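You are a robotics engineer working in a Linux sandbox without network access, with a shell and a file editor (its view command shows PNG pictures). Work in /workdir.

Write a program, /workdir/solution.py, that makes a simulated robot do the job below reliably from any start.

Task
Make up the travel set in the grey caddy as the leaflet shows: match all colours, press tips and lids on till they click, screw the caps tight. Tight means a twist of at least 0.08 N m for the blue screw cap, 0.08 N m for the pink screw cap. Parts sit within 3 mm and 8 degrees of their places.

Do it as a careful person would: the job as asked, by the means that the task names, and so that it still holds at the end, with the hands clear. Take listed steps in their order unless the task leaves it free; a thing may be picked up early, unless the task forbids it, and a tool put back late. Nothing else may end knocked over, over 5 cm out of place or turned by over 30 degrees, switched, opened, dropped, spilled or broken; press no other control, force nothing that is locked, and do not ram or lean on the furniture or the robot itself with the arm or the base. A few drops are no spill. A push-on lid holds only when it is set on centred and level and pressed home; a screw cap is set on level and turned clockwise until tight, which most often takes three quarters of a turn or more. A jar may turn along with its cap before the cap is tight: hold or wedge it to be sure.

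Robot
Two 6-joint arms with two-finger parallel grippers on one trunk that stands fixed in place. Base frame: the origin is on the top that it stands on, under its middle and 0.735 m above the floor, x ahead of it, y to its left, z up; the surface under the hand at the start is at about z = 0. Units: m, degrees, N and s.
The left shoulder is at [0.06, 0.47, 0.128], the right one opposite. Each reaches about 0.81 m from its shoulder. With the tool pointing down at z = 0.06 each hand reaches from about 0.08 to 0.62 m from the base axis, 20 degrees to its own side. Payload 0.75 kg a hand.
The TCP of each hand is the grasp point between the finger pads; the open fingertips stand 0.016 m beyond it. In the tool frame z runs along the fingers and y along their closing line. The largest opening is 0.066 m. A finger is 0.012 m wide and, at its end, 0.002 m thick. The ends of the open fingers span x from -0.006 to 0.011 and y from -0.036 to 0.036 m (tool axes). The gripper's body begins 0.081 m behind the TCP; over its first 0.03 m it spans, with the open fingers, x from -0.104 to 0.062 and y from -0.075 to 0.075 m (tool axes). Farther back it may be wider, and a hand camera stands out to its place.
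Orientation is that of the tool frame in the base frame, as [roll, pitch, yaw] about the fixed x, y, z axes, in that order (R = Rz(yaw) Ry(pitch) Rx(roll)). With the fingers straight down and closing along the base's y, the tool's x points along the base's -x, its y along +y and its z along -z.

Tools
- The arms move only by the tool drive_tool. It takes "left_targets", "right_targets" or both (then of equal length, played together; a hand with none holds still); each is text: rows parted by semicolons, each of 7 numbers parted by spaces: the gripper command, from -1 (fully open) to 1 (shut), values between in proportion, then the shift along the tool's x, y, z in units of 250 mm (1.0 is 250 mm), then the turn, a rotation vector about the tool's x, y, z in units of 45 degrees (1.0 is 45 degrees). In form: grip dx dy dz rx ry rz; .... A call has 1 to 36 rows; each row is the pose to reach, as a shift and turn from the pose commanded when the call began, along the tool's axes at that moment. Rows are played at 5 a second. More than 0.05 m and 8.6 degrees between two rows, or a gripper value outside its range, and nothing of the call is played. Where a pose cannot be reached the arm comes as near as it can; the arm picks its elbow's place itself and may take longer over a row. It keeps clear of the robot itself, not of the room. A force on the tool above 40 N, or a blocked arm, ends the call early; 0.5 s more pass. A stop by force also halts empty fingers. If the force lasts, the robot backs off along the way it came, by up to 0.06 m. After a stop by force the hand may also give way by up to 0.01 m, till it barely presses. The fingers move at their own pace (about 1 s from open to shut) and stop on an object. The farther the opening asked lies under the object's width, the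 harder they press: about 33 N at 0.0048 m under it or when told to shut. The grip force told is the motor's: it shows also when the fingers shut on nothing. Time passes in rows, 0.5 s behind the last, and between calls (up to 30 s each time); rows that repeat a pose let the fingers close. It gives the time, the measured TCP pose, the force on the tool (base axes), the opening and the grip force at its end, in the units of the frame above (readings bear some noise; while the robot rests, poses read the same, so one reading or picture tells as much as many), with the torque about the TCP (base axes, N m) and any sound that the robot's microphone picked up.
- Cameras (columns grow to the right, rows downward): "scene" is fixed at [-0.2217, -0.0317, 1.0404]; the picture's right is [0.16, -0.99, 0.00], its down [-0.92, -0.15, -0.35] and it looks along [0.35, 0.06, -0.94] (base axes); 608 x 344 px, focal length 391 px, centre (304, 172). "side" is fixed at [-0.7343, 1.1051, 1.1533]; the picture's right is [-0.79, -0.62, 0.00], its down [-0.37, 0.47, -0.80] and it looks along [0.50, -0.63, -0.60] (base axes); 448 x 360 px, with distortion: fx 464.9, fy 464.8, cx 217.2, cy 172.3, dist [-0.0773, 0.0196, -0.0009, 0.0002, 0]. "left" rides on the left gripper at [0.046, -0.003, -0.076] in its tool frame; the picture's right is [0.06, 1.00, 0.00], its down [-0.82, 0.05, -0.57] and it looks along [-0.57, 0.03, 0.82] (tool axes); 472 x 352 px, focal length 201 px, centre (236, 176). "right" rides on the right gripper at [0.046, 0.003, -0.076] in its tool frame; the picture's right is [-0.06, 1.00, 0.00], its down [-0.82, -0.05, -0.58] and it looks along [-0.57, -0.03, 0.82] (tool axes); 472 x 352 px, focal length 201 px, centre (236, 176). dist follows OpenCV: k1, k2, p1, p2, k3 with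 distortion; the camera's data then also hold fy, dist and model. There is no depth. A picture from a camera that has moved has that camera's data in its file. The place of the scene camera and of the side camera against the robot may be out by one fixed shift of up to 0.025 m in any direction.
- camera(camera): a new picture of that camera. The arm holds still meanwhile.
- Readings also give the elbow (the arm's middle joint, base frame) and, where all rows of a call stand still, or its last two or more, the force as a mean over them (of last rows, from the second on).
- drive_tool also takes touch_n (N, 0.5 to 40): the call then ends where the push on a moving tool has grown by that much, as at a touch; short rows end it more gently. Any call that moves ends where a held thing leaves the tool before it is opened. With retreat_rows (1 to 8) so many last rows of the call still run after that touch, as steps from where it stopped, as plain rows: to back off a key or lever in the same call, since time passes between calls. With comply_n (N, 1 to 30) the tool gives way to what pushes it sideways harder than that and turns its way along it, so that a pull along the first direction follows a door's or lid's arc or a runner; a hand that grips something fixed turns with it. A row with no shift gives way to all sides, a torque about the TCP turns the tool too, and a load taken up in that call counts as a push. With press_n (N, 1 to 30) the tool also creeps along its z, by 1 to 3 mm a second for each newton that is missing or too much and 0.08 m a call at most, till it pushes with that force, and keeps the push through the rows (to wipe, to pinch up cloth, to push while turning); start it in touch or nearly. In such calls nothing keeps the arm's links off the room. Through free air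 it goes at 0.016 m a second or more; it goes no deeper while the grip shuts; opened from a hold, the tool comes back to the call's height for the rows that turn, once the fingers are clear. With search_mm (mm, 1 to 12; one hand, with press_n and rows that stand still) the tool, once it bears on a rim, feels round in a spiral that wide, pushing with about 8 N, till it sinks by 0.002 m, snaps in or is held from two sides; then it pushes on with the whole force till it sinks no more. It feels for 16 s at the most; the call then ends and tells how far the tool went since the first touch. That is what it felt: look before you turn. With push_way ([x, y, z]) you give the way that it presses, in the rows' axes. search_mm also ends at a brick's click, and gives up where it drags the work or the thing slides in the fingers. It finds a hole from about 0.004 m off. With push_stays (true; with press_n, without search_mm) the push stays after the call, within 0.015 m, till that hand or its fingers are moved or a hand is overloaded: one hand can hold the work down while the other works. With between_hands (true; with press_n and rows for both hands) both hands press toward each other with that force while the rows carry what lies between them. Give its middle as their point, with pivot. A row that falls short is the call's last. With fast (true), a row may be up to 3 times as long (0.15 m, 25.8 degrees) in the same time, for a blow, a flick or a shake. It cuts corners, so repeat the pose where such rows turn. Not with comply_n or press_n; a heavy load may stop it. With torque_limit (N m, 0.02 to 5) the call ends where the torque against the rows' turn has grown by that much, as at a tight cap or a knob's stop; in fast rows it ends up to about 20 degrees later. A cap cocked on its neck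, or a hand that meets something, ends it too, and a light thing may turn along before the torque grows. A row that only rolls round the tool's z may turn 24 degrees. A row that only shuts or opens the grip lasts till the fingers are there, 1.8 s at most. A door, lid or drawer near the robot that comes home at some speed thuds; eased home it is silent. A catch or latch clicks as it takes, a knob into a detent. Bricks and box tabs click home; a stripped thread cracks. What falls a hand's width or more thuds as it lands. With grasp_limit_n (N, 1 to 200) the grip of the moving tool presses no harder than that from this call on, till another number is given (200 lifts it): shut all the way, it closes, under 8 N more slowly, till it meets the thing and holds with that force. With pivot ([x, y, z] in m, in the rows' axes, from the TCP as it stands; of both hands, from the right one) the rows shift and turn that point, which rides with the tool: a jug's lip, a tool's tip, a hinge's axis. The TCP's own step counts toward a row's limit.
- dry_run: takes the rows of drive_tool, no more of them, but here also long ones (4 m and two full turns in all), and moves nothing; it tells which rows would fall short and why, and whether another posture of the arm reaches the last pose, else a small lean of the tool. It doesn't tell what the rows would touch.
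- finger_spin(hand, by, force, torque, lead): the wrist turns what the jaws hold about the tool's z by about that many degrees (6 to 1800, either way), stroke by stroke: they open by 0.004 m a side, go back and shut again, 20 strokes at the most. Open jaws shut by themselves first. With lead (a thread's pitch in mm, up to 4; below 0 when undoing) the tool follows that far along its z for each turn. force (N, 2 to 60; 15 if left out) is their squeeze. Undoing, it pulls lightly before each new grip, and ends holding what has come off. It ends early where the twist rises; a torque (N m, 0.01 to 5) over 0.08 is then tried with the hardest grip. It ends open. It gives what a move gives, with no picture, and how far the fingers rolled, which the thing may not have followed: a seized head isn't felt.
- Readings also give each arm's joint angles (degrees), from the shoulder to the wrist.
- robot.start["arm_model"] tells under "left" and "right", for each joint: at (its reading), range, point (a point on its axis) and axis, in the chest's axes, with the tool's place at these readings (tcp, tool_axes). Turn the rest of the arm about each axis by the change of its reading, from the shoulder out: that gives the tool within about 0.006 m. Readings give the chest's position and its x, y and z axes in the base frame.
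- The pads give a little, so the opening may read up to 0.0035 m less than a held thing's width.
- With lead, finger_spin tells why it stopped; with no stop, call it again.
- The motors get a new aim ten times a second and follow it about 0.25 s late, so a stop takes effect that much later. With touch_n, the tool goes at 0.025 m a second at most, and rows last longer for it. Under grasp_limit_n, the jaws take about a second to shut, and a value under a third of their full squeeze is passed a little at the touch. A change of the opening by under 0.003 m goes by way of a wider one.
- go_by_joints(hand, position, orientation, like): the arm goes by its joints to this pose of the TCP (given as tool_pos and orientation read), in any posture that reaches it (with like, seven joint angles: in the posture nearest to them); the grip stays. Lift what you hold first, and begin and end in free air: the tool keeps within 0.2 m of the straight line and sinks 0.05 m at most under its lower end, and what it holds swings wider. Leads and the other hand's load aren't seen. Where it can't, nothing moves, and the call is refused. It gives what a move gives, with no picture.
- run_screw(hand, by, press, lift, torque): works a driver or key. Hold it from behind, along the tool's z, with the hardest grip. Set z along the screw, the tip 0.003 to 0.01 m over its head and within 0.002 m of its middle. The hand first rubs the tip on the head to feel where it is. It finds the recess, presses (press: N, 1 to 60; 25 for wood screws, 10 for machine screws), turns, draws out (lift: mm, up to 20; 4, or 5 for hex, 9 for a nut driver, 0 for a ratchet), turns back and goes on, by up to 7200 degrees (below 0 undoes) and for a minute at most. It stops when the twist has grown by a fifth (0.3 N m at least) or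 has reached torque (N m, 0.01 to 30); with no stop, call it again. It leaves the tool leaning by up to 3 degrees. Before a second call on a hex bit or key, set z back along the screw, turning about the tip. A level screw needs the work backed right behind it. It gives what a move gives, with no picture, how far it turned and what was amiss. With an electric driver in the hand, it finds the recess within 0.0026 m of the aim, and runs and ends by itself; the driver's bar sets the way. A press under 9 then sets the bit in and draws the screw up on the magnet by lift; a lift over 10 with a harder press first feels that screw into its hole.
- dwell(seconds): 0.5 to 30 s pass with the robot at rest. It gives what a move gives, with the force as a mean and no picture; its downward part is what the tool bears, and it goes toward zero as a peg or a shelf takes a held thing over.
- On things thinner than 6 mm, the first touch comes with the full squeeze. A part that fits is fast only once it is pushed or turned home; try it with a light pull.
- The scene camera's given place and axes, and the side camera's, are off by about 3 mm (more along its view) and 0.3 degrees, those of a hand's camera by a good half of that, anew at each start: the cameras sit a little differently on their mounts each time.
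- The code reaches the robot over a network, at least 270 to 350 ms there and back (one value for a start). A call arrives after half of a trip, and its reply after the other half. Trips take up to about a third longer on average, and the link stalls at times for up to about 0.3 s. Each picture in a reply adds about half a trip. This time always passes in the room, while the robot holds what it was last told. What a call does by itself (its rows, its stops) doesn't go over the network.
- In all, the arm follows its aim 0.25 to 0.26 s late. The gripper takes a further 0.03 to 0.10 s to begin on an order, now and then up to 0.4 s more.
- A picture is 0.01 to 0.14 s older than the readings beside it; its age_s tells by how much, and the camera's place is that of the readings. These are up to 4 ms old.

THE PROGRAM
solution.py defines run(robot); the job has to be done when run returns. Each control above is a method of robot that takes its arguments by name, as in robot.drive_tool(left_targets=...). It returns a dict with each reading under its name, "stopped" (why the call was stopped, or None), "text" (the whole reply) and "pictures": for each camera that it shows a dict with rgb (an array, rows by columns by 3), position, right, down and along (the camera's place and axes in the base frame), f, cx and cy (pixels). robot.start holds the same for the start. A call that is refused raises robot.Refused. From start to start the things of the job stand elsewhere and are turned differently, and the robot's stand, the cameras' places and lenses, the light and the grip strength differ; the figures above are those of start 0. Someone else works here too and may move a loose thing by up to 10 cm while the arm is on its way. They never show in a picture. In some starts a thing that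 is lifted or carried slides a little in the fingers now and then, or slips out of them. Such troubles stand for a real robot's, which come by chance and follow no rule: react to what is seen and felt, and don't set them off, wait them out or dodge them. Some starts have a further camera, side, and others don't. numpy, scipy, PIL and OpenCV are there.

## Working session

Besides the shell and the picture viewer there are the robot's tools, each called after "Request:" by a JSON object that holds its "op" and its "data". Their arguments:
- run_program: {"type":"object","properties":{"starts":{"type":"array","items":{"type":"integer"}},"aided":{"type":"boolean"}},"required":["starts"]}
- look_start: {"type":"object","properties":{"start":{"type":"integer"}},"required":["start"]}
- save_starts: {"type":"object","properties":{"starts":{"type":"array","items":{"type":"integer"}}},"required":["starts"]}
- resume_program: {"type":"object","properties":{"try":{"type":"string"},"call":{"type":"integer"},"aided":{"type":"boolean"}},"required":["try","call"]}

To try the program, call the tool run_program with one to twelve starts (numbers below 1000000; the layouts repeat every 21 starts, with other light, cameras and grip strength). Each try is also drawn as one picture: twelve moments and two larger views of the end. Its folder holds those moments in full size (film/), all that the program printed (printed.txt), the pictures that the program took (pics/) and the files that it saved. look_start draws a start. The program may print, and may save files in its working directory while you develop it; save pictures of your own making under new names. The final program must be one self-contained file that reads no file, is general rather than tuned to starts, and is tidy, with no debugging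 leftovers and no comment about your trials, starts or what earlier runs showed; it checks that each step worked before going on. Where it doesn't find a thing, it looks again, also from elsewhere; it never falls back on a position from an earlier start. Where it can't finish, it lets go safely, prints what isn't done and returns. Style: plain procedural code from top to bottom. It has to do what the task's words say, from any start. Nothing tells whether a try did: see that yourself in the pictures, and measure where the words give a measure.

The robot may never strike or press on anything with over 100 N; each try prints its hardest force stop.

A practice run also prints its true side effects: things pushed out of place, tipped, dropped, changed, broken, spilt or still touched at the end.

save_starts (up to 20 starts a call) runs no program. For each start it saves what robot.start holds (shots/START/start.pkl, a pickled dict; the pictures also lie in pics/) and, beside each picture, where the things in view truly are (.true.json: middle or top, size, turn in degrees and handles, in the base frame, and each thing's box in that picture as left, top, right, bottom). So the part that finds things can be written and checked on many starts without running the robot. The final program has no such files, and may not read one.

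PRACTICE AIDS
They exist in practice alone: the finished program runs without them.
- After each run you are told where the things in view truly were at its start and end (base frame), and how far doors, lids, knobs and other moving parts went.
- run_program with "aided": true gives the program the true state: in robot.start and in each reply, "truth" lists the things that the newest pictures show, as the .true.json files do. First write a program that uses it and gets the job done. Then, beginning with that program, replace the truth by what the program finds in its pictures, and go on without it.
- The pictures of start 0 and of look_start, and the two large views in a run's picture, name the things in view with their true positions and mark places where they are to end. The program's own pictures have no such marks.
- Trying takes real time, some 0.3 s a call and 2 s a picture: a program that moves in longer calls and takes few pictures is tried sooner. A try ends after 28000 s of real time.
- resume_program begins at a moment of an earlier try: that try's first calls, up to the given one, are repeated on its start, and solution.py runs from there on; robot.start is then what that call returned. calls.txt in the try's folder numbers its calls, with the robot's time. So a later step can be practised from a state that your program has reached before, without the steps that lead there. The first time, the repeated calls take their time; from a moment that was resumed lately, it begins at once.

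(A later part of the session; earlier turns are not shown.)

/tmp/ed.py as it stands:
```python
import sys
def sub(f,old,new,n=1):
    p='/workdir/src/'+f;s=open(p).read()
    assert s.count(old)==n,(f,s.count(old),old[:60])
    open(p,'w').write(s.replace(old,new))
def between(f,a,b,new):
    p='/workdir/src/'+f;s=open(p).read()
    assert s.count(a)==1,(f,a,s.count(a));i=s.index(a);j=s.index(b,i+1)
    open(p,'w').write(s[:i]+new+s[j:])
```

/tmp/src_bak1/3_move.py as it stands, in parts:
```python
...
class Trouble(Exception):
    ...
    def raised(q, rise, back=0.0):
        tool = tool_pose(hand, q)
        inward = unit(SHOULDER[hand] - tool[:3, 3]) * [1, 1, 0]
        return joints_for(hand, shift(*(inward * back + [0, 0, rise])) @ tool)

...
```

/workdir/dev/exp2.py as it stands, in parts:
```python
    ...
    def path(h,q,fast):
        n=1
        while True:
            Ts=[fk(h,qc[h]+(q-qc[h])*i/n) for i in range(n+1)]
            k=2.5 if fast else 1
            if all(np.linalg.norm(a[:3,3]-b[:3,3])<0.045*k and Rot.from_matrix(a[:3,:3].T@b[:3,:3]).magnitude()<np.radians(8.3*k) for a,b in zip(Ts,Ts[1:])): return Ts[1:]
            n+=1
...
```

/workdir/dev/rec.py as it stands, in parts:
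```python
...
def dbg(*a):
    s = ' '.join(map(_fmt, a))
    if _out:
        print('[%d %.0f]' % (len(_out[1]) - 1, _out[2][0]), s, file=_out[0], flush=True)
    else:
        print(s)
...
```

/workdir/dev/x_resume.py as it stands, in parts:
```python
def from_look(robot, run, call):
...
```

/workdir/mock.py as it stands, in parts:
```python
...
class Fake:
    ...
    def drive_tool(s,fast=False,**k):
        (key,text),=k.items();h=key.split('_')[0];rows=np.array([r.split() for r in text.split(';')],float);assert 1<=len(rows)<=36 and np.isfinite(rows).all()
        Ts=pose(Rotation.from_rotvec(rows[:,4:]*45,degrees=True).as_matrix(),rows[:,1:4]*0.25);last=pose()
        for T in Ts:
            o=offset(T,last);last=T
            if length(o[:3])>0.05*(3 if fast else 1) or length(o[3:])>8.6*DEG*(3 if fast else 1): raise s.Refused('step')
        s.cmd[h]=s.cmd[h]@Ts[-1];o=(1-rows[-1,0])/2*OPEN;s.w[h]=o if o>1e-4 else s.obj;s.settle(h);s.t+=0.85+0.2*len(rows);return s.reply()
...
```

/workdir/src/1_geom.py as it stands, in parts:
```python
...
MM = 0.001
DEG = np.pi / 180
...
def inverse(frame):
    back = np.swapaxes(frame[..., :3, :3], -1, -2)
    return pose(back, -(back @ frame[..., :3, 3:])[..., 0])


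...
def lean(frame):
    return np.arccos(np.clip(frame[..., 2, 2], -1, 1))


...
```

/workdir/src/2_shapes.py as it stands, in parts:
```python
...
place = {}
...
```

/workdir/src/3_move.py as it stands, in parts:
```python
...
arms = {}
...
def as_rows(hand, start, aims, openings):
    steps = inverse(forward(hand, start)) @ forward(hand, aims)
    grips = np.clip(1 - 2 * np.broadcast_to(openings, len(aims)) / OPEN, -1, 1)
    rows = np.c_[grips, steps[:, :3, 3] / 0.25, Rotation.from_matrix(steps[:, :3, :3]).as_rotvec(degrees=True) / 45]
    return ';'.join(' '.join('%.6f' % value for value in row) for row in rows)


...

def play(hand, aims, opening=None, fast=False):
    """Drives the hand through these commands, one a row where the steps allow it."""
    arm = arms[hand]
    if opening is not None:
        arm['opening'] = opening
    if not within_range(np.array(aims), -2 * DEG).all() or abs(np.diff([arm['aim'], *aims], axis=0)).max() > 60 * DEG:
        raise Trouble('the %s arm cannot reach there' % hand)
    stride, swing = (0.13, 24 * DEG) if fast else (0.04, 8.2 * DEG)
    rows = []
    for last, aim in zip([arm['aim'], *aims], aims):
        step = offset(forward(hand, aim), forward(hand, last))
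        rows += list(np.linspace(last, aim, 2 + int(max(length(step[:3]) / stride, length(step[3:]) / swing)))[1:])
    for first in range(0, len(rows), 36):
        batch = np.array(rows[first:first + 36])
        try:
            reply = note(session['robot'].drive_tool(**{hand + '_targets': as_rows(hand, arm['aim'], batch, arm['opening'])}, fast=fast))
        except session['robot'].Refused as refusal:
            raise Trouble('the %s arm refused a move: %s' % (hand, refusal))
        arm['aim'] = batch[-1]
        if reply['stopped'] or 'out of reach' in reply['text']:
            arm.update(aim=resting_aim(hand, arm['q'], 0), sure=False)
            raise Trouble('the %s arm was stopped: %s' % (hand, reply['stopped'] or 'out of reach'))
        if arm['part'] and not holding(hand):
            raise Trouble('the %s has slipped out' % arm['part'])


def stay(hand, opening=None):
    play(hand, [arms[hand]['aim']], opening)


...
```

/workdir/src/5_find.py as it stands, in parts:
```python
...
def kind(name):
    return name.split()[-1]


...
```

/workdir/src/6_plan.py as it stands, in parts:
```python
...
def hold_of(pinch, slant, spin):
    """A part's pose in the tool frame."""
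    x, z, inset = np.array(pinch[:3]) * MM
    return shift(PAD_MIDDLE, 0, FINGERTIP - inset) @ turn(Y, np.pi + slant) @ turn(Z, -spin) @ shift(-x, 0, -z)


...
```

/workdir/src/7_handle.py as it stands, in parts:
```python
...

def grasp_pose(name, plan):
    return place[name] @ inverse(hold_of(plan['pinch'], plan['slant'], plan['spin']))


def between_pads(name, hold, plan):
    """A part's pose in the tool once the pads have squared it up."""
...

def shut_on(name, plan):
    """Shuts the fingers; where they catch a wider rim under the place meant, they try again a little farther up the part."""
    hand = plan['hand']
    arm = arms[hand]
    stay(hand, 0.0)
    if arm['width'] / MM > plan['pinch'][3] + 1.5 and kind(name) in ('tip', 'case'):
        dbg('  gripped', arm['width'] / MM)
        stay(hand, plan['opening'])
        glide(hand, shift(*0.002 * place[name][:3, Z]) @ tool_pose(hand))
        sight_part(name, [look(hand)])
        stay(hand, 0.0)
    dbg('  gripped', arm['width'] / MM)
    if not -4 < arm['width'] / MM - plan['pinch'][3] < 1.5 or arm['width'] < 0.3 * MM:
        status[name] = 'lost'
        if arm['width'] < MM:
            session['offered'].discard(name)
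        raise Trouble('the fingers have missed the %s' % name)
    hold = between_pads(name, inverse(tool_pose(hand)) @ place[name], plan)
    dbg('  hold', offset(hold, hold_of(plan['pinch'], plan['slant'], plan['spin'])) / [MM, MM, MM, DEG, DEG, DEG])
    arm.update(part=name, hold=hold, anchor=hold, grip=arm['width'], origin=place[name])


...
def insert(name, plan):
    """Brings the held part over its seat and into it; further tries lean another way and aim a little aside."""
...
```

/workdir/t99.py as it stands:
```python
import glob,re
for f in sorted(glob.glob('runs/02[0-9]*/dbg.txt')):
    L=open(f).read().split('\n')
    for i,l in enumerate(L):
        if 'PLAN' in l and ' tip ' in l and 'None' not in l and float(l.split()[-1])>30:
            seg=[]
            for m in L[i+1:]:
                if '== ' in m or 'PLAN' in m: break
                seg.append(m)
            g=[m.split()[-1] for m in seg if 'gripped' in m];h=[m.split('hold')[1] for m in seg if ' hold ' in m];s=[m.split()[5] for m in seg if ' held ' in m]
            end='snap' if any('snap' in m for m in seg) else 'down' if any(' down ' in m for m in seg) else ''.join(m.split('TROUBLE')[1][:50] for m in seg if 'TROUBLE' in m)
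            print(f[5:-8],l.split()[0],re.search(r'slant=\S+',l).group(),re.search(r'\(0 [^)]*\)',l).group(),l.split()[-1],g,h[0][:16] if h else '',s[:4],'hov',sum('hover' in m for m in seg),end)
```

```bash
cd /workdir; sed -n '128,140p;172,192p' src/2_shapes.py | cut -c1-260; sed -i 's/02\[0-9\]/0[23][0-9]/' t99.py; python3 t99.py | cut -c1-190; grep -rn "grasp_limit" src dev | head
```

```text
for _colour in ('blue', 'pink'):
    SHAPES[_colour + ' bottle'] = shape(
        piece([(0, 0, 0), (3.9, 0), (4.9, 1), (4.9, 46.3), (7.8, 54, 0), (7.8, 66, 0), (4.6, 66, 0), (4.6, 62, 0)], _colour,
              core=(8, 8), marks={6: 'dark'}))
    SHAPES[_colour + ' tip'] = shape(
        piece([(0, 0), (3.6, 0), (4.3, 1), (4.3, 7), (7.4, 7), (7.4, 9.5), (5.2, 9.5), (4.6, 17.5), (1.6, 24), (0, 24)], _colour))
    SHAPES[_colour + ' cap'] = shape(piece([(8.1, 3), (8.1, 0), (11.4, 0), (11.4, 30.7), (0, 30.7)], _colour, marks={1: 'dark'}))

FURNITURE = {
    'table': pose(), 'wall': shift(0, -0.695, 0), 'mast foot': pose(), 'mast': shift(0, 0, 0.105) @ turn(Y, -19 * DEG),
    'left base': shift(*SHOULDER['left'][:2], 0), 'right base': shift(*SHOULDER['right'][:2], 0),
}
LEAFLET_PANEL = shift(0, -0.0965, 0) @ turn(X, 62 * DEG)


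def all_but(*names):
    return {name: frame for name, frame in place.items() if name not in names}


def finger_balls():
    """Balls (x, y beyond the pad, z, radius) that fill one finger."""
    balls = [(x, 20, -70, 14) for x in (-9, 9)]
    for back in (1, 4, 8, 13, 20, 28, 38, 50, 61):
        inner, outer = 0.09 * back, np.interp(back, (0, 10, 31, 50, 66), (2, 6.5, 15, 19, 21))
        radius = (outer - inner) / 2
        balls += [(x, inner + radius, 16 - back, radius)
                  for x in np.linspace(-2.5 - 0.36 * back + radius, 7.5 + 0.38 * back - radius, 4)]
    return np.array(balls) * MM


FINGER_BALLS = finger_balls()
HAND_BALLS = np.array([(x, y, -92, 16) for x in (-9, 9) for y in (-63, -42, -21, 0, 21, 42, 63)]
                      + [(x, y, z, 23) for x, z in ((-86, -116), (-66, -126)) for y in (-9, 9)]
                      + [(48, 0, -78, 16), (-42, 0, -130, 18), (-6, 0, -120, 36), (0, 0, -160, 40), (0, 0, -200, 42)]) * MM
020_start1 [568 slant=-1.88 (0 8 4 14.50) 104.03 ['12.90']  [-0.3 0.0 -0.2  ['0.37', '0.63'] hov 0 down
020_start1 [592 slant=1.26 (0 17 2 11) 103.81 ['9.60']  [0.8 0.0 -1.7 - ['0.70', '0.70', '0.68'] hov 1 snap
020_start5 [108 slant=1.47 (0 17 2 11) 104.00 ['0.00']  [] hov 0  blue tip the fingers have missed the blue tip
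020_start5 [182 slant=1.47 (0 17 2 11) 103.99 ['9.40']  [-0.5 0.0 -1.4  ['0.75', '0.59', '0.65'] hov 0 down
020_start5 [206 slant=-1.88 (0 17 2 11) 104.33 ['9.40']  [1.5 0.0 -1.5 0 ['0.17', '0.48'] hov 0 down
020_start5 [227 slant=1.47 (0 17 2 11) 103.88 ['9.40']  [-0.7 -0.0 -0.3 ['0.77', '0.68', '0.79'] hov 0 down
020_start5 [251 slant=-1.26 (0 17 2 11) 104.37 ['9.40']  [0.1 -0.0 0.6 - ['0.63', '0.56', '0.34'] hov 1 
020_start5 [307 slant=1.47 (0 17 2 11) 103.92 ['9.40']  [-2.4 -0.0 -1.8 ['0.31', '0.49', '0.66'] hov 1 snap
021_start5 [109 slant=1.47 (0 17 2 11) 104.01 ['9.40']  [-0.1 -0.0 0.0  ['0.83', '0.61', '0.70'] hov 1 snap
021_start7 [107 slant=2.09 (0 8 4 14.50) 104.05 ['13.30']  [0.9 0.0 -0.3 - ['0.49', '0.59'] hov 0 down
021_start7 [129 slant=1.47 (0 17 2 11) 104.03 ['9.70']  [-0.1 0.0 0.1 0 ['0.80', '0.62', '0.46'] hov 1 snap
022_start1 [154 slant=1.26 (0 17 2 11) 103.98 ['9.60']  [0.4 -0.0 -1.4  ['0.81', '0.74', '0.82'] hov 1 snap
022_start12 [106 slant=-1.88 (0 17 2 11) 104.05 ['11.00']  [-0.7 -0.0 -0.5 ['0.56', 'in', 'the'] hov 0  blue tip the left arm was stopped: stopped in row
022_start12 [155 slant=1.47 (0 17 2 11) 104.00 ['9.40']  [1.0 -0.0 -1.6  ['0.71', '0.49', '0.49'] hov 1 snap
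022_start13 [127 slant=1.26 (0 17 2 11) 104.05 ['9.50']  [0.1 -0.0 -1.1  ['0.67', '0.57', '0.52'] hov 1 snap
022_start9 [109 slant=1.47 (0 17 2 11) 104.12 ['9.50']  [-0.8 -0.0 1.5  ['0.78', '0.69', '0.64', '0.76'] hov 1 snap
023_start10 [179 slant=2.09 (0 8 4 14.50) 104.02 ['13.20']  [-0.8 0.0 0.6 0 ['0.46', '0.58'] hov 0 down
023_start10 [201 slant=1.47 (0 17 2 11) 104.00 ['9.60']  [-0.2 -0.0 -0.8 ['0.87', '0.44', '0.34', '0.36'] hov 1 snap
023_start14 [107 slant=-1.88 (0 17 2 11) 104.19 ['10.10']  [0.0 0.0 0.9 -0 ['0.47', '0.49'] hov 0 down
023_start14 [129 slant=1.26 (0 17 2 11) 103.94 ['13.00', '13.10']  [] hov 0  blue tip the fingers have missed the blue tip
023_start14 [179 slant=-1.26 (0 17 2 11) 104.00 ['9.40']  [-0.8 -0.0 2.7  ['0.68', '0.70', '0.61'] hov 1 snap
023_start15 [141 slant=1.05 (0 17 2 11) 103.99 ['9.40']  [-0.0 -0.0 0.4  ['0.82', '0.67', '0.62'] hov 1 snap
023_start17 [134 slant=-2.09 (0 8 4 14.50) 104.06 ['12.90']  [-2.1 -0.0 0.4  ['0.49', '0.56'] hov 0 down
023_start17 [157 slant=1.26 (0 17 2 11) 104.11 ['9.30']  [0.1 -0.0 0.7 - ['0.84', '0.66', '0.70'] hov 1 snap
023_start18 [143 slant=2.09 (0 8 4 14.50) 103.95 ['13.10']  [0.4 -0.0 -3.1  ['0.32', '0.35'] hov 0 down
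023_start18 [165 slant=1.26 (0 17 2 11) 104.00 ['13.10', '13.10']  [] hov 0  pink tip the fingers have missed the pink tip
023_start18 [188 slant=-1.26 (0 17 2 11) 104.02 ['9.60']  [-0.0 0.0 1.7 - ['0.40', '0.55', '0.58'] hov 1 snap
023_start5 [105 slant=1.47 (0 17 2 11) 104.01 ['9.40']  [0.1 0.0 -0.1 0 ['0.92', '0.51', '0.63'] hov 1 snap
026_start101 [105 slant=1.88 (0 8 4 14.50) 104.08 ['12.90']  [0.1 0.0 -0.6 0 ['0.56', '0.64'] hov 0 down
026_start101 [128 slant=1.26 (0 17 2 11) 104.07 ['9.50']  [0.6 -0.0 -1.7  ['0.86', '0.75', '0.74'] hov 1 snap
026_start102 [139 slant=2.09 (0 8 4 14.50) 103.97 ['12.90']  [0.2 -0.0 -1.1  ['0.32', '0.41'] hov 0 down
026_start102 [163 slant=1.26 (0 17 2 11) 104.03 ['9.50']  [0.4 0.0 -1.9 - ['0.67', '0.57', '0.57'] hov 1 snap
026_start106 [151 slant=1.26 (0 17 2 11) 104.04 ['9.20']  [-0.9 -0.0 1.5  ['0.08', '0.12', '0.12', '0.19'] hov 3 
026_start106 [553 slant=1.88 (0 17 2 11) 104.01 []  [] hov 0  blue tip the fingers do not get round the blue ti
026_start106 [563 slant=2.51 (0 8 4 14.50) 104.03 []  [] hov 0  blue tip the blue tip lies otherwise than it seem
026_start106 [570 slant=1.47 (0 17 2 11) 103.98 []  [] hov 0  blue tip the blue tip lies otherwise than it seem
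026_start106 [575 slant=2.51 (0 8 4 14.50) 104.05 []  [] hov 0  blue tip the blue tip lies otherwise than it seem
026_start110 [111 slant=1.47 (0 17 2 11) 104.00 ['9.50']  [-0.1 -0.0 0.7  ['0.66', '0.45', '0.41'] hov 1 snap
027_start106 [23 slant=1.88 (0 8 4 14.50) 104.01 ['13.30']  [-0.0 -0.0 -0.6 ['0.53', '0.73'] hov 0 down
027_start106 [49 slant=1.26 (0 17 2 11) 104.05 ['13.30', '9.20']  [-2.0 0.0 2.4 - ['0.16', '0.25', '0.14'] hov 1 snap
029_start43 [230 slant=-1.05 (0 17 2 11) 104.01 ['0.00']  [] hov 0  blue tip the fingers have missed the blue tip
029_start43 [267 slant=1.26 (0 17 2 11) 104.02 ['9.10']  [0.9 -0.0 0.2 0 ['0.59', '0.71', '0.64'] hov 1 snap
029_start51 [188 slant=1.88 (0 17 2 11) 104.06 ['13.10', '9.40']  [1.4 0.0 -2.7 - ['0.33', '0.54'] hov 0 down
029_start51 [258 slant=-1.68 (0 8 4 14.50) 104.00 []  [] hov 0  blue tip the left arm was stopped: out of reach
029_start51 [267 slant=1.68 (0 8 4 14.50) 104.00 ['13.00']  [-1.2 0.0 0.4 - ['0.37', '0.54'] hov 0 down
029_start51 [291 slant=1.47 (0 17 2 11) 104.14 ['9.40']  [-0.3 -0.0 -0.1 ['0.81', '0.74', '0.70', '0.57'] hov 1 snap
030_start112 [108 slant=2.09 (0 8 4 14.50) 104.09 ['13.30']  [0.6 -0.0 -0.4  ['0.56', 'in', 'the'] hov 0  blue tip the left arm was stopped: stopped in row
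030_start112 [166 slant=1.26 (0 17 2 11) 104.02 []  [] hov 0 
030_start112 [182 slant=1.47 (0 17 2 11) 104.01 ['13.30', '9.20']  [-0.4 0.0 2.1 - ['0.26', '0.56', '0.54', 'snap'] hov 1 snap
030_start114 [109 slant=1.47 (0 17 2 11) 104.11 ['13.30', '9.40']  [2.4 0.0 -1.7 - ['0.68', '0.67', '0.64', '0.66'] hov 1 snap
030_start117 [110 slant=-1.88 (0 17 2 11) 104.06 ['11.20']  [0.5 0.0 0.5 -0 ['0.61', '0.51'] hov 0 down
030_start117 [133 slant=1.47 (0 17 2 11) 103.88 ['9.60']  [0.4 -0.0 -1.0  ['0.86', '0.56', '0.48'] hov 1 snap
030_start118 [130 slant=1.26 (0 17 2 11) 104.04 ['0.00']  [] hov 0  blue tip the fingers have missed the blue tip
030_start118 [176 slant=2.09 (0 8 4 14.50) 104.03 ['13.10']  [-0.2 0.0 -0.8  ['0.62', '0.57'] hov 0 down
030_start118 [203 slant=1.26 (0 17 2 11) 104.05 ['9.10']  [-0.4 -0.0 0.2  ['0.77', '0.79', '0.72'] hov 1 snap
030_start119 [110 slant=-1.88 (0 17 2 11) 104.11 ['9.50']  [-0.0 -0.0 1.0  ['0.58', '0.57'] hov 0 down
030_start119 [134 slant=1.26 (0 17 2 11) 103.92 ['9.00']  [0.4 -0.0 -1.4  ['0.11', '0.66', '0.62'] hov 1 snap
030_start120 [143 slant=1.05 (0 17 2 11) 104.00 ['8.60']  [1.8 0.0 3.2 -0 ['0.61', '0.62', '0.55'] hov 1 snap
030_start122 [106 slant=1.88 (0 8 4 14.50) 104.07 ['13.20']  [-1.0 0.0 -1.5  ['0.44', '0.51'] hov 0 down
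030_start122 [128 slant=1.26 (0 17 2 11) 104.01 ['9.50']  [1.2 -0.0 -1.5  ['0.70'] hov 0  blue tip the blue tip has slipped out
030_start122 [189 slant=-1.88 (0 17 2 11) 104.02 ['9.50']  [-1.1 0.0 -1.7  ['0.57', '0.71'] hov 0 down
030_start122 [215 slant=1.26 (0 17 2 11) 103.88 ['0.00']  [] hov 0  blue tip the fingers have missed the blue tip
030_start123 [210 slant=2.09 (0 8 4 14.50) 103.99 ['13.30']  [1.1 -0.0 -0.1  ['0.32', '0.45'] hov 0 down
030_start123 [237 slant=1.26 (0 17 2 11) 104.05 ['9.40']  [0.0 -0.0 -0.3  ['0.74', '0.61', '0.65'] hov 1 snap
```

```bash
cd /workdir; cat dev/x_resume.py; cat resume.txt; cat build.sh; cat src/9_run.py
```

```text
def from_look(robot, run, call):
    p, st, a = _pickle.load(open('/workdir/runs/%s/snap.pkl' % run, 'rb'))[call]
    arms.update(a); place.clear(); place.update(p); status.update(st)
    session.update(robot=robot, work='caddy', tried=[], moved=[], astray=False, vain={n: [] for n in SEATS},
                   offered={n for n in SEATS if st[n] in ('done', 'started')},
                   fast={n for n in SEATS if st[n] == 'done' and kind(n) in ('tip', 'lid', 'cap')})
    note(robot.start)


def experiment(robot):
    run, call, *names = open('/workdir/resume.txt').read().strip().split(',')
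    from_look(robot, run, int(call))
    if names:
        for name in names:
            for attempt in range(6):
                if ready(name): work_on(name, attempt in (2, 4))
    else:
        make_up_set()
    for hand in sorted(HANDS, key=parked): park(hand)
    print(status)
026_start101,301,blue cap
#!/bin/bash
# usage: build.sh [extra files]  -> solution.py
cd /workdir; cat src/[0-9]_*.py "$@" > solution.py; python -m py_compile solution.py && wc -l solution.py


# ---------------------------------------------------------------- the job

# Tool poses of the right hand (x, y, z, yaw, pitch, roll) that show the table, and the caddy from all sides.
SURVEY = ((0.11, -0.17, 0.18, -30, 10, -20), (0.15, 0, 0.16, -30, -20, -10), (0.11, -0.11, 0.16, 75, -20, -20),
          (0.14, -0.22, 0.16, 75, 20, 30), (0.15, -0.06, 0.15, 180, -10, 0), (0.21, -0.08, 0.17, 165, -30, -30),
          (0.26, -0.26, 0.24, 165, 30, 20))
# The leaflet's steps.
STEPS = (('blue bottle', 'pink bottle'), ('blue tip', 'pink tip'), ('blue cap', 'pink cap'), ('case',),
         ('green lid', 'white lid'), ('mirror',), ('applicator',))


def begin(robot):
    session.clear()
    session.update(robot=robot, work='caddy', tried=[], moved=[], offered=set(), fast=set(), astray=False,
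                   vain={name: [] for name in SEATS})
    status.update(dict.fromkeys(SEATS, 'lost'))
    place.clear()
    place.update(FURNITURE, leaflet=shift(0.355, 0, 0) @ turn(Z, -90 * DEG) @ LEAFLET_PANEL)
    for hand in HANDS:
        picture = robot.start['pictures'].get(hand) or robot.camera(camera=hand)['pictures'][hand]
        mount = inverse(read_pose(robot.start, hand)) @ camera_pose(picture)
        arms[hand] = {'sure': False, 'bias': np.zeros(6), 'balance': np.ones(3, np.float32), 'opening': OPEN, 'part': None,
                      'mount': mount, 'given mount': mount}
    forget_errors()
    note(robot.start)


def forget_errors():
    for arm in arms.values():
        arm.update(error=np.zeros(6), flex=np.zeros(6), base=pose())


def survey_pictures(step_aside):
    views = []
    for hand in sorted(HANDS, key=lambda hand: -abs(tool_pose(hand)[Y, 3])):
        travel(hand, home(hand), OPEN)
    for hand in HANDS:
        for spot in SURVEY:
            mirrored = np.multiply(np.add(spot, (0, step_aside, 0, 0, 0, 0)), (1, -1, 1, -1, 1, -1) if hand == 'left' else 1)
            try:
                travel(hand, joints_for(hand, pointing_down(*mirrored)))
                stay(hand)
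                views.append(look(hand))
            except Trouble as trouble:
                print(trouble)
        travel(hand, home(hand))
    return views


def survey():
    """Looks over the table with both hands, learns the arms' errors from the caddy, and finds everything."""
    for step_aside in (0, 0.03, -0.03):
        forget_errors()
        views = survey_pictures(step_aside)
        for hand in HANDS:
            learn_mount(hand, views)
        balance_colours(views)
        sightings = sight_caddy(views)
        if len(sightings) < 4:
            continue
        sightings = sight_caddy(views, [calibrate(sightings)])
        place['caddy'] = calibrate(sightings)
        dbg('misses', np.array([sighting['miss'] for sighting in sightings]))
        good = [sighting['view']['hand'] for sighting in sightings if sighting['miss'] < 6]
        if min(map(good.count, HANDS)) >= 3 and len(good) >= len(sightings) - 2:
            break
    if 'caddy' not in place:
        raise Trouble('the caddy is not to be seen')
    locate_fixtures([prepare(view) for view in views])
    for name in LOOSE:
        found = locate(name, views)
        if found:
            place[name], status[name] = found['pose'], 'loose' if convincing(found) else 'lost'
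        dbg('found', name, status[name], found and (middle_of(name, found['pose']) / MM, lean(found['pose']) / DEG, found['share'], found['filled']))


def ready(name):
    """Whether the part is still to be done and not given up, and what must come before it is done."""
    before = name.replace('cap', 'tip') if kind(name) == 'cap' else SEATS[name][0]
    given_up = len(session['vain'][name]) >= 3 or session['moved'].count(name) >= 8
    return status[name] != 'done' and not given_up and status.get(before, 'done') == 'done'


def in_the_way(name):
    """The loose part that lies closest by this one or its seat, if any lies close and has not been moved yet."""
    points = np.vstack([mapped(frame, SHAPES[name]['hull']) for frame in (place[name], seat_of(name))])
    gaps = {other: distance(points, {other: place[other]}, 0.03).min() for other in LOOSE
            if other != name and status[other] == 'loose' and other not in session['moved']}
    return min((other for other in gaps if gaps[other] < 0.025), key=gaps.get, default=None)


def work_on(name, make_room):
    """Goes on with a part from however it stands, till it is done or there is trouble."""
    session['work'] = name
    try:
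        for _ in range(5):
            dbg('== ', name, status[name])
            if session['astray']:
                hunt_caddy()
            elif status[name] == 'lost':
                hunt(name)
            elif status[name] == 'loose' and make_room and in_the_way(name):
                deliver(in_the_way(name), aside=True)
            elif status[name] == 'loose':
                deliver(name)
            elif status[name] == 'started' and kind(name) == 'cap':
                screw(name)
            elif status[name] == 'started':
                push_again(name)
            dbg_truth(name)
            if status[name] == 'done':
                break
    except Trouble as trouble:
        print('%s: %s' % (name, trouble))
        dbg('TROUBLE', name, trouble)
        for hand in HANDS:
            recover(hand)


def inspect():
    """Looks at the set from up to three sides; a part that shows at home in none of the views is looked for anew."""
    views, doubtful = [], [name for name in SEATS if status[name] == 'done' and kind(name) != 'tip']
    while doubtful and len(views) < 3:
        view = look_at(place['caddy'][:3, 3] + 0.04 * UP, views)
        if not view:
            return
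        views.append(view)
        heights = {name: height_in_seat(name, view) for name in doubtful}
        doubtful = [name for name in doubtful if heights[name] is None or heights[name] > 3.5 * MM]
        dbg('doubtful', doubtful)
    status.update(dict.fromkeys(doubtful, 'lost'))


def make_up_set():
    for round_number in range(2):
        for step in STEPS:
            for attempt in range(10 - 6 * round_number):
                for name in filter(ready, step):
                    work_on(name, attempt in (2, 4, 7))
            dbg_checkpoint(step[0])
        if not round_number:
            inspect()


def run(robot):
    begin(robot)
    try:
        survey()
        dbg_checkpoint('survey')
        make_up_set()
    except Trouble as trouble:
        print(trouble)
    for hand in sorted(HANDS, key=parked):
        try:
            park(hand)
        except Trouble as trouble:
            print(trouble)
    missing = [name for name in SEATS if status[name] != 'done']
    print('Not done: ' + ', '.join(missing) if missing else 'The travel set is made up.')
```

```bash
cd /workdir; grep -n "experiment" dev/*.py | head; cat > dev/x_soft.py <<'E'


def experiment(robot):
    run, call, hand, mode = open('/workdir/resume.txt').read().strip().split(',')
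    from_look(robot, run, int(call))
    arm = arms[hand]
    rows = as_rows(hand, arm['aim'], np.array([arm['aim']]), 0.0)
    for limit in (int(mode), int(mode), 200):
        r = robot.drive_tool(**{hand + '_targets': rows}, grasp_limit_n=limit)
        print(limit, r['t'], r[hand + '_grip_width'], r[hand + '_finger_force'], r[hand + '_ft_force'], [l for l in r['text'].splitlines() if 'heard' in l])
        robot.camera(camera=hand)
E
echo "030_start122,224,left,5" > resume.txt; ./build.sh dev/rec.py dev/aid.py dev/x_resume.py dev/x_soft.py; grep -n "def run" -A22 dev/aid.py dev/rec.py | head -70
```

```text
dev/rec.py:47:        (globals().get('experiment') or _job)(_Rec(robot))
dev/x1.py:34:def experiment(robot):
dev/x2.py:2:def experiment(robot):
dev/x_body.py:2:def experiment(robot):
dev/x_close.py:12:def experiment(robot):
dev/x_flip.py:34:def experiment(robot):
dev/x_resume.py:12:def experiment(robot):
dev/x_wall.py:37:def experiment(robot):
2522 solution.py
dev/rec.py:43:def run(robot):
dev/rec.py-44-    _out[:] = [open('dbg.txt', 'w'), [('start', {}, dict(robot.start))], [0.0], []]
dev/rec.py-45-    t0, c0 = _time.time(), _time.process_time()
dev/rec.py-46-    try:
dev/rec.py-47-        (globals().get('experiment') or _job)(_Rec(robot))
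dev/rec.py-48-    except Exception:
dev/rec.py-49-        dbg(_tb.format_exc()); print(_tb.format_exc()[-600:])
dev/rec.py-50-    dbg('real %.0f cpu %.0f' % (_time.time() - t0, _time.process_time() - c0))
dev/rec.py-51-    _pickle.dump(_snap, open('snap.pkl', 'wb'))
dev/rec.py-52-    _pickle.dump((_out[1], _out[3]), open('log.pkl', 'wb'))
```

Request:
{"op": "resume_program", "data": {"try": "030_start122", "call": 224}}

```text
start 122: the program ran to its end; ended at 380 s after 6 calls; force stops 0; side effects: ts blue tip is still touched; picture: runs/031_start122/film.png
truly, at the start (base frame, m): travel caddy middle [0.151, -0.042, 0.014], turned -90.0 degrees; blue dropper bottle middle [-0.009, 0.279, 0.013], turned -75.0 degrees; pink dropper bottle middle [0.226, 0.389, 0.033], turned 116.0 degrees; flat lens case middle [0.021, -0.156, 0.013], turned 122.0 degrees; pocket mirror middle [0.206, -0.245, 0.037], turned -90.0 degrees; lens applicator middle [0.205, 0.175, 0.038], turned -90.0 degrees; blue dropper tip middle [0.18, 0.059, 0.006], turned 117.0 degrees; blue screw cap middle [0.032, 0.317, 0.016], turned 159.0 degrees; pink screw cap middle [0.002, 0.166, 0.016], turned -119.0 degrees; white press lid middle [0.094, -0.338, 0.011], turned -166.0 degrees; green press lid middle [0.204, -0.303, 0.014], turned -62.0 degrees; travel set leaflet middle [0.387, 0.016, 0.133], turned -89.0 degrees; second travel set parts board middle [0.14, -0.245, 0.011], turned -90.0 degrees; first travel set parts board middle [0.14, 0.175, 0.01], turned -90.0 degrees
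truly, at the end (base frame, m): travel caddy middle [0.153, -0.04, 0.014], turned -90.0 degrees; blue dropper bottle middle [0.177, 0.016, 0.041], turned -90.0 degrees; pink dropper bottle middle [0.177, -0.038, 0.041], turned 180.0 degrees; flat lens case middle [0.021, -0.156, 0.013], turned 122.0 degrees; pocket mirror middle [0.206, -0.245, 0.037], turned -90.0 degrees; lens applicator middle [0.205, 0.175, 0.038], turned -90.0 degrees; blue dropper tip middle [0.096, 0.22, 0.015], turned -101.0 degrees; blue screw cap middle [0.032, 0.317, 0.016], turned 159.0 degrees; pink screw cap middle [0.002, 0.166, 0.016], turned -119.0 degrees; white press lid middle [0.094, -0.338, 0.011], turned -166.0 degrees; green press lid middle [0.204, -0.303, 0.014], turned -62.0 degrees; first travel set parts board middle [0.14, 0.175, 0.01], turned -90.0 degrees; second travel set parts board middle [0.14, -0.245, 0.011], turned -90.0 degrees; travel set leaflet middle [0.387, 0.016, 0.133], turned -89.0 degrees
5 375.8 0.0092 7.8 [-0.1, -0.9, -1.1] []
5 377.4 0.0092 7.0 [0.5, -0.2, 0.1] []
200 379.6 0.0086 33.3 [1.5, -1.1, 0.1] []
```

```bash
cd /workdir; grep -B6 "TROUBLE blue tip the fingers" runs/030_start118/dbg.txt | cut -c1-150; grep -B6 "TROUBLE blue tip the fingers" runs/029_start43/dbg.txt | cut -c1-150; ls runs/031_start122/pics; python3 - <<'E'
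import cv2,glob,numpy as np
f=sorted(glob.glob('/workdir/runs/031_start122/pics/*left*.png'))
ims=[cv2.resize(cv2.imread(x)[90:250,156:316],None,fx=3,fy=3,interpolation=cv2.INTER_CUBIC) for x in f[-3:]]
cv2.imwrite('/workdir/v/a.png',np.hstack(ims))
E
```

```text
[137 219]     trim [0.4 -0.4 0.8] [-0.0 0.3 -0.1]
[138 219]   loose blue tip 0.70 137.25 [-0.3 0.2 0.9 0.0 -0.0 -0.2] tilt 104.01
[138 219]     trim [-0.2 0.0 1.6] [0.0 0.3 -0.2]
[139 221]     trim [0.2 0.2 -0.5] [0.0 -0.2 0.0]
[140 221]   loose blue tip 0.73 140.10 [-0.1 0.0 0.3 0.0 0.1 -0.1] tilt 103.95
[141 223]   gripped 0.00
[141 223] TROUBLE blue tip the fingers have missed the blue tip
[232 378]   review case 0.00 0.00 [0.0 0.0 0.0]
[234 380]   loose blue tip 0.71 39.03 [-0.7 -0.8 0.6 0.0 -0.0 -0.0] tilt 103.99
[236 382]   loose blue tip 0.70 82.25 [0.3 -0.0 -0.3 0.1 0.1 -0.6] tilt 103.97
[237 384]     trim [2.3 0.2 -0.3] [0.1 -0.0 -0.3]
[239 385]   loose blue tip 0.76 134.39 [2.6 1.0 -0.8 0.8 0.6 -4.0] tilt 103.87
[240 387]   gripped 0.00
[240 387] TROUBLE blue tip the fingers have missed the blue tip
258_left.json
258_left.png
260_left.json
260_left.png
262_left.json
262_left.png
264_left.json
264_left.png
```

View /workdir/v/a.png

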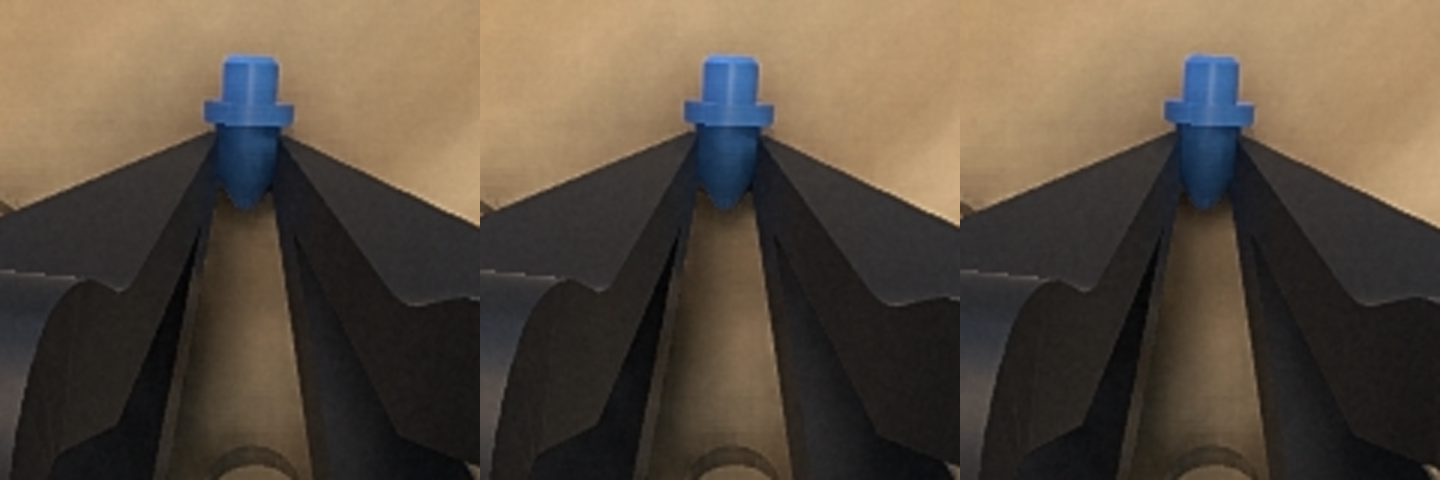

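```bash
cd /workdir; grep -h "TROUBLE" runs/02[2369]*/dbg.txt runs/030*/dbg.txt | sed 's/^\[[0-9 ]*\] TROUBLE //; s/blue //g; s/pink //g; s/green //g; s/white //g; s/left //; s/right //; s/in row [0-9]*//; s/(.* hand)//' | cut -c1-90 | sort | uniq -c | sort -rn; echo "030_start118,140,left,5" > resume.txt
```

```text
     12 cap no hand can take the cap
      9 tip no hand can take the tip
      8 cap the cap is not to be seen
      7 bottle the bottle is not to be seen
      7 bottle no hand can take the bottle
      5 tip the fingers have missed the tip
      5 bottle the arm was stopped: stopped  : the held thing left the tool; the commanded pose is
      4 tip the tip is not where it was
      4 case the case is not where it was
      3 tip the tip lies otherwise than it seemed
      3 tip the tip is not to be seen
      3 tip the arm was stopped: stopped  : the held thing left the tool; the commanded pose is no
      3 cap the seat of the cap does not show
      3 cap the arm was stopped: stopped  : the held thing left the tool; the commanded pose is no
      3 bottle the arm was stopped: out of reach
      2 mirror the mirror is not to be seen
      2 lid the lid is not where it was
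      2 case the caddy is not where it was
      2 cap the cap lies otherwise than it seemed
      2 bottle things near the bottle have moved
      2 bottle there is no free way for the arm
      2 applicator the arm was stopped: stopped  : the held thing left the tool; the commanded pos
      2 applicator the applicator is not to be seen
      1 tip the tip has slipped out
      1 tip the fingers do not get round the tip
      1 tip the arm was stopped: out of reach
      1 mirror the mirror does not go in
      1 lid the lid lies otherwise than it seemed
      1 lid the lid does not go in
      1 lid the lid cannot go in as it is held
      1 lid the arm cannot reach there
      1 case the case has slipped out
      1 case the arm was stopped: stopped  : the held thing the tool; the commanded pose is now th
      1 cap the cap is not where it was
      1 cap the cap does not go in
      1 cap the arm was stopped: stopped  : the held thing the tool; the commanded pose is now the
      1 cap the arm cannot reach there
      1 bottle the bottle lies otherwise than it seemed
      1 bottle the arm was stopped: stopped  : the held thing the tool; the commanded pose is now 
      1 applicator the caddy is not where it was
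      1 applicator the applicator has slipped out
      1 [659 1091] LAY TROUBLE mirror the mirror is not to be seen
      1 [501 823] LAY TROUBLE applicator the arm was stopped: stopped  : the held thing left the t
      1 [154 227] LAY TROUBLE tip the fingers do not get round the tip
```

Request:
{"op": "resume_program", "data": {"try": "030_start118", "call": 140}}

```text
start 118: the program ran to its end; ended at 227 s after 6 calls; force stops 0; side effects: none; picture: runs/032_start118/film.png
truly, at the start (base frame, m): travel caddy middle [0.137, 0.0, 0.014], turned -85.0 degrees; blue dropper bottle middle [0.271, 0.225, 0.031], turned -177.0 degrees; pink dropper bottle middle [0.132, 0.367, 0.033], turned -63.0 degrees; flat lens case middle [0.072, -0.289, 0.017], turned 38.0 degrees; pocket mirror middle [0.214, -0.212, 0.037], turned -89.0 degrees; lens applicator middle [0.205, 0.225, 0.038], turned -90.0 degrees; blue dropper tip middle [0.007, 0.252, 0.006], turned -99.0 degrees; blue screw cap middle [0.055, 0.202, 0.024], turned 24.0 degrees; pink dropper tip middle [0.169, 0.192, 0.02], turned -87.0 degrees; pink screw cap middle [0.121, 0.141, 0.024], turned 36.0 degrees; white press lid middle [0.242, -0.055, 0.006], turned -93.0 degrees; green press lid middle [0.238, 0.066, 0.006], turned 164.0 degrees; travel set leaflet middle [0.374, 0.036, 0.133], turned -90.0 degrees; first travel set parts board middle [0.14, 0.225, 0.01], turned -90.0 degrees; second travel set parts board middle [0.148, -0.213, 0.011], turned -89.0 degrees
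truly, at the end (base frame, m): travel caddy middle [0.139, 0.0, 0.014], turned -85.0 degrees; blue dropper bottle middle [0.158, 0.058, 0.041], turned -85.0 degrees; pink dropper bottle middle [0.163, 0.004, 0.041], turned 5.0 degrees; flat lens case middle [0.072, -0.289, 0.017], turned 38.0 degrees; pocket mirror middle [0.214, -0.212, 0.037], turned -89.0 degrees; lens applicator middle [0.205, 0.225, 0.038], turned -90.0 degrees; blue dropper tip middle [0.019, 0.253, 0.007], turned -123.0 degrees; blue screw cap middle [0.055, 0.202, 0.024], turned 24.0 degrees; pink dropper tip middle [0.169, 0.192, 0.02], turned -87.0 degrees; pink screw cap middle [0.121, 0.141, 0.024], turned 36.0 degrees; white press lid middle [0.242, -0.055, 0.006], turned -93.0 degrees; green press lid middle [0.238, 0.066, 0.006], turned 164.0 degrees; first travel set parts board middle [0.14, 0.225, 0.01], turned -90.0 degrees; second travel set parts board middle [0.148, -0.213, 0.011], turned -89.0 degrees; travel set leaflet middle [0.374, 0.036, 0.133], turned -90.0 degrees
5 223.8 0.0 20.0 [-0.8, -1.4, -1.9] []
5 225.3 0.0 20.4 [-0.8, -0.6, -1.1] []
200 226.8 0.0 20.3 [0.2, -1.0, -0.1] []
```

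```bash
cd /workdir; cat > /tmp/e2.py <<'E'
import sys; sys.path.insert(0,'/tmp')
from ed import *
sub('3_move.py','def play(hand, aims, opening=None, fast=False):','def play(hand, aims, opening=None, fast=False, **options):')
sub('3_move.py',"arm['opening'])}, fast=fast))","arm['opening'])}, fast=fast, **options))")
sub('7_handle.py','''def grasp_pose(name, plan):
    return place[name] @ inverse(hold_of(plan['pinch'], plan['slant'], plan['spin']))
''','''def grasp_pose(name, plan):
    """The tool pose of the grasp. A lying tip is taken a little lower, as a pinch above its middle squeezes it out."""
    lying_tip = kind(name) == 'tip' and lean(place[name]) > 45 * DEG
    return raised(place[name] @ inverse(hold_of(plan['pinch'], plan['slant'], plan['spin'])), -1.5 * MM * lying_tip)
''')
sub('7_handle.py','''def shut_on(name, plan):
''','''def squeeze(hand, name):
    """Shuts the fingers all the way; they touch a tip lightly first, so as not to flick it away."""
    for force in (5, 200) if kind(name) == 'tip' else (200,):
        play(hand, [arms[hand]['aim']], 0.0, grasp_limit_n=force)
        dbg('    squeeze', force, arms[hand]['width'] / MM, arms[hand]['push'])


def shut_on(name, plan):
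''')
sub('7_handle.py',"stay(hand, 0.0)","squeeze(hand, name)",2)
E
python3 /tmp/e2.py; grep -n "0\.0)" src/7_handle.py | head; ./build.sh dev/rec.py dev/aid.py dev/x_resume.py; grep -n "PLAN blue tip" -B3 runs/030_start118/dbg.txt | head -5 | cut -c1-120; sed -n '120,131p' runs/030_start118/calls.txt | tr '\n' ';'
```

```text
2520 solution.py
92-[130 202]   in seat pink bottle 0.71 76.50 free 78.00 [0.1 0.1 0.0 0.2 -0.2 -0.1] [0.3 0.2 -0.5 -0.5 0.6 -0.1]
93-[130 202] CHECKPOINT blue bottle call 130
94-[130 202] ==  blue tip loose
95:[130 202] PLAN blue tip cost=4.21 effort=1.80 hand=left slant=1.26 spin=0.00 opening=0.03 release=0.02 turn=0.79 (0 1
--
120 187.5 s drive_tool;121 189.1 s drive_tool;122 191.0 s drive_tool;123 193.1 s drive_tool;124 194.7 s drive_tool;125 196.2 s drive_tool;126 197.6 s drive_tool;127 198.8 s drive_tool;128 200.1 s drive_tool;129 201.9 s drive_tool;130 202.3 s camera;131 213.1 s drive_tool;
```

```bash
cd /workdir; echo "030_start118,130,blue tip" > resume.txt
```

```text
(no output)
```

Request:
{"op": "resume_program", "data": {"try": "030_start118", "call": 130}}

```text
start 118: the program ran to its end; ended at 249 s after 27 calls; force stops 0; side effects: none; picture: runs/033_start118/film.png
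truly, at the start (base frame, m): travel caddy middle [0.137, 0.0, 0.014], turned -85.0 degrees; blue dropper bottle middle [0.271, 0.225, 0.031], turned -177.0 degrees; pink dropper bottle middle [0.132, 0.367, 0.033], turned -63.0 degrees; flat lens case middle [0.072, -0.289, 0.017], turned 38.0 degrees; pocket mirror middle [0.214, -0.212, 0.037], turned -89.0 degrees; lens applicator middle [0.205, 0.225, 0.038], turned -90.0 degrees; blue dropper tip middle [0.007, 0.252, 0.006], turned -99.0 degrees; blue screw cap middle [0.055, 0.202, 0.024], turned 24.0 degrees; pink dropper tip middle [0.169, 0.192, 0.02], turned -87.0 degrees; pink screw cap middle [0.121, 0.141, 0.024], turned 36.0 degrees; white press lid middle [0.242, -0.055, 0.006], turned -93.0 degrees; green press lid middle [0.238, 0.066, 0.006], turned 164.0 degrees; travel set leaflet middle [0.374, 0.036, 0.133], turned -90.0 degrees; first travel set parts board middle [0.14, 0.225, 0.01], turned -90.0 degrees; second travel set parts board middle [0.148, -0.213, 0.011], turned -89.0 degrees
truly, at the end (base frame, m): travel caddy middle [0.139, 0.0, 0.014], turned -85.0 degrees; blue dropper bottle middle [0.159, 0.057, 0.041], turned -86.0 degrees; pink dropper bottle middle [0.163, 0.004, 0.041], turned 5.0 degrees; flat lens case middle [0.072, -0.289, 0.017], turned 38.0 degrees; pocket mirror middle [0.214, -0.212, 0.037], turned -89.0 degrees; lens applicator middle [0.205, 0.225, 0.038], turned -90.0 degrees; blue dropper tip middle [0.159, 0.057, 0.079], turned -64.0 degrees; blue screw cap middle [0.055, 0.202, 0.024], turned 24.0 degrees; pink dropper tip middle [0.169, 0.192, 0.02], turned -87.0 degrees; pink screw cap middle [0.121, 0.141, 0.024], turned 36.0 degrees; white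 press lid middle [0.242, -0.055, 0.006], turned -93.0 degrees; green press lid middle [0.238, 0.066, 0.006], turned 164.0 degrees; first travel set parts board middle [0.14, 0.225, 0.01], turned -90.0 degrees; second travel set parts board middle [0.148, -0.213, 0.011], turned -89.0 degrees; travel set leaflet middle [0.374, 0.036, 0.133], turned -90.0 degrees
{'blue bottle': 'done', 'pink bottle': 'started', 'blue tip': 'done', 'pink tip': 'loose', 'blue cap': 'loose', 'pink cap': 'loose', 'case': 'loose', 'green lid': 'loose', 'white lid': 'loose', 'mirror': 'loose', 'applicator': 'loose'}
```

```bash
cd /workdir; echo "030_start122,215,blue tip,blue cap" > resume.txt; cut -c1-150 runs/033_start118/dbg.txt | head -40
```

```text
[0 0] ==  blue tip loose
[0 0] PLAN blue tip cost=4.21 effort=1.80 hand=left slant=1.26 spin=0.00 opening=0.03 release=0.02 turn=0.79 (0 17 2 11) from [10.2 252.4 7.7] 104.04
[0 0] SHOVE None
[2 212]   review blue tip 0.92 40.69 [-0.7 -2.0 0.1]
[2 212]   review blue cap 1.00 62.38 [-0.4 -2.9 0.0]
[4 214]   loose blue tip 0.87 46.81 [0.2 0.3 -0.3 -0.1 0.2 0.5] tilt 103.98
[6 216]   loose blue tip 0.86 104.36 [-0.5 0.3 1.3 0.0 0.1 0.0] tilt 103.90
[7 218]     trim [0.9 0.3 -0.1] [-0.1 0.2 -0.1]
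[9 220]   loose blue tip 0.83 163.37 [-0.5 0.2 1.5 -0.0 -0.1 -0.1] tilt 104.01
[10 222]     squeeze 5 9.70 0.70
[11 223]     squeeze 200 9.40 0.40
[11 223]   gripped 9.40
[11 223]   hold [1.6 -0.0 -0.4 0.2 0.3 0.0]
[12 223]   held blue tip 0.70 50.31 [0.1 0.1 -0.0 -0.0 0.1 0.4]
[15 229]   held blue tip 0.71 51.09 [0.2 0.0 -0.0 -0.0 0.0 0.3]
[15 229]   caddy False 0.80 140.05 [0.1 0.4 -0.9 0.2 0.2 -0.1]
[15 229]   host blue bottle 0.70 33.56 [0.1 0.2 -0.1 -1.1 0.6 0.0]
[15 229]   way [0.2 -1.0 0.0] [0.2 -1.0 -0.0]
[17 232]   held blue tip 0.71 51.12 [0.1 0.1 -0.0 -0.0 0.0 0.3]
[17 232]   caddy False 0.84 199.05 [-0.4 0.5 -1.0 0.3 0.1 -0.1]
[17 232]   host blue bottle 0.83 60.88 [-0.0 0.2 -0.1 -0.7 0.3 0.1]
[17 232]     trim [-0.7 -0.1 -0.2] [0.2 0.2 0.1]
[17 232]   hover [-1.5 0.7 4.1 0.2 12.8 -0.0]
[18 234]   dip [-3.2 0.7 -0.8 0.5 12.9 -0.5] 7.00
[19 236]   slide [-0.2 2.0 -3.8 0.6 13.2 0.1] 1.00
[20 238]   straight [-0.2 1.0 -5.8 0.7 0.4 -0.2] 2.50
[21 239]   sink [-0.3 0.3 -6.2 0.3 0.2 -0.2] 3.40
[22 241]    > drive_tool heard: snap
[22 241]   press 7.00 [-0.1 2.3 -6.5 0.1 -1.5 -1.5] 18.20
[26 245]   caddy False 0.76 64.08 [-0.3 -1.9 -1.9 -0.1 0.6 -0.2]
[26 245]   host blue bottle 0.71 7.50 [-0.1 -0.0 0.0 -0.0 -0.6 -0.0]
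[26 245]   in seat blue tip 0.49 25.73 free 26.25 [-1.0 -1.4 -1.7 8.7 -7.0 -0.4] [0.1 -0.1 3.5 0.1 -0.0 0.0]
[26 245]   bare 0.049153328 0.00 [296.4] [297.4]
[27 249] real 72 cpu 7
```

Request:
{"op": "resume_program", "data": {"try": "030_start122", "call": 215}}

```text
start 122: the program ran to its end; ended at 543 s after 112 calls; force stops 0; side effects: none; picture: runs/034_start122/film.png
truly, at the start (base frame, m): travel caddy middle [0.151, -0.042, 0.014], turned -90.0 degrees; blue dropper bottle middle [-0.009, 0.279, 0.013], turned -75.0 degrees; pink dropper bottle middle [0.226, 0.389, 0.033], turned 116.0 degrees; flat lens case middle [0.021, -0.156, 0.013], turned 122.0 degrees; pocket mirror middle [0.206, -0.245, 0.037], turned -90.0 degrees; lens applicator middle [0.205, 0.175, 0.038], turned -90.0 degrees; blue dropper tip middle [0.18, 0.059, 0.006], turned 117.0 degrees; blue screw cap middle [0.032, 0.317, 0.016], turned 159.0 degrees; pink screw cap middle [0.002, 0.166, 0.016], turned -119.0 degrees; white press lid middle [0.094, -0.338, 0.011], turned -166.0 degrees; green press lid middle [0.204, -0.303, 0.014], turned -62.0 degrees; travel set leaflet middle [0.387, 0.016, 0.133], turned -89.0 degrees; second travel set parts board middle [0.14, -0.245, 0.011], turned -90.0 degrees; first travel set parts board middle [0.14, 0.175, 0.01], turned -90.0 degrees
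truly, at the end (base frame, m): travel caddy middle [0.152, -0.038, 0.014], turned -89.0 degrees; blue dropper bottle middle [0.175, 0.018, 0.041], turned -92.0 degrees; pink dropper bottle middle [0.176, -0.036, 0.041], turned -179.0 degrees; flat lens case middle [0.021, -0.156, 0.013], turned 122.0 degrees; pocket mirror middle [0.206, -0.245, 0.037], turned -90.0 degrees; lens applicator middle [0.205, 0.175, 0.038], turned -90.0 degrees; blue screw cap middle [0.175, 0.018, 0.079], turned -93.0 degrees; pink dropper tip middle [0.176, -0.036, 0.079], turned -121.0 degrees; pink screw cap middle [0.002, 0.166, 0.016], turned -119.0 degrees; white press lid middle [0.094, -0.338, 0.011], turned -166.0 degrees; green press lid middle [0.204, -0.303, 0.014], turned -62.0 degrees; second travel set parts board middle [0.14, -0.245, 0.011], turned -90.0 degrees; first travel set parts board middle [0.14, 0.175, 0.01], turned -90.0 degrees; travel set leaflet middle [0.387, 0.016, 0.133], turned -89.0 degrees
{'blue bottle': 'done', 'pink bottle': 'done', 'blue tip': 'done', 'pink tip': 'done', 'blue cap': 'done', 'pink cap': 'loose', 'case': 'loose', 'green lid': 'loose', 'white lid': 'loose', 'mirror': 'loose', 'applicator': 'loose'}
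```

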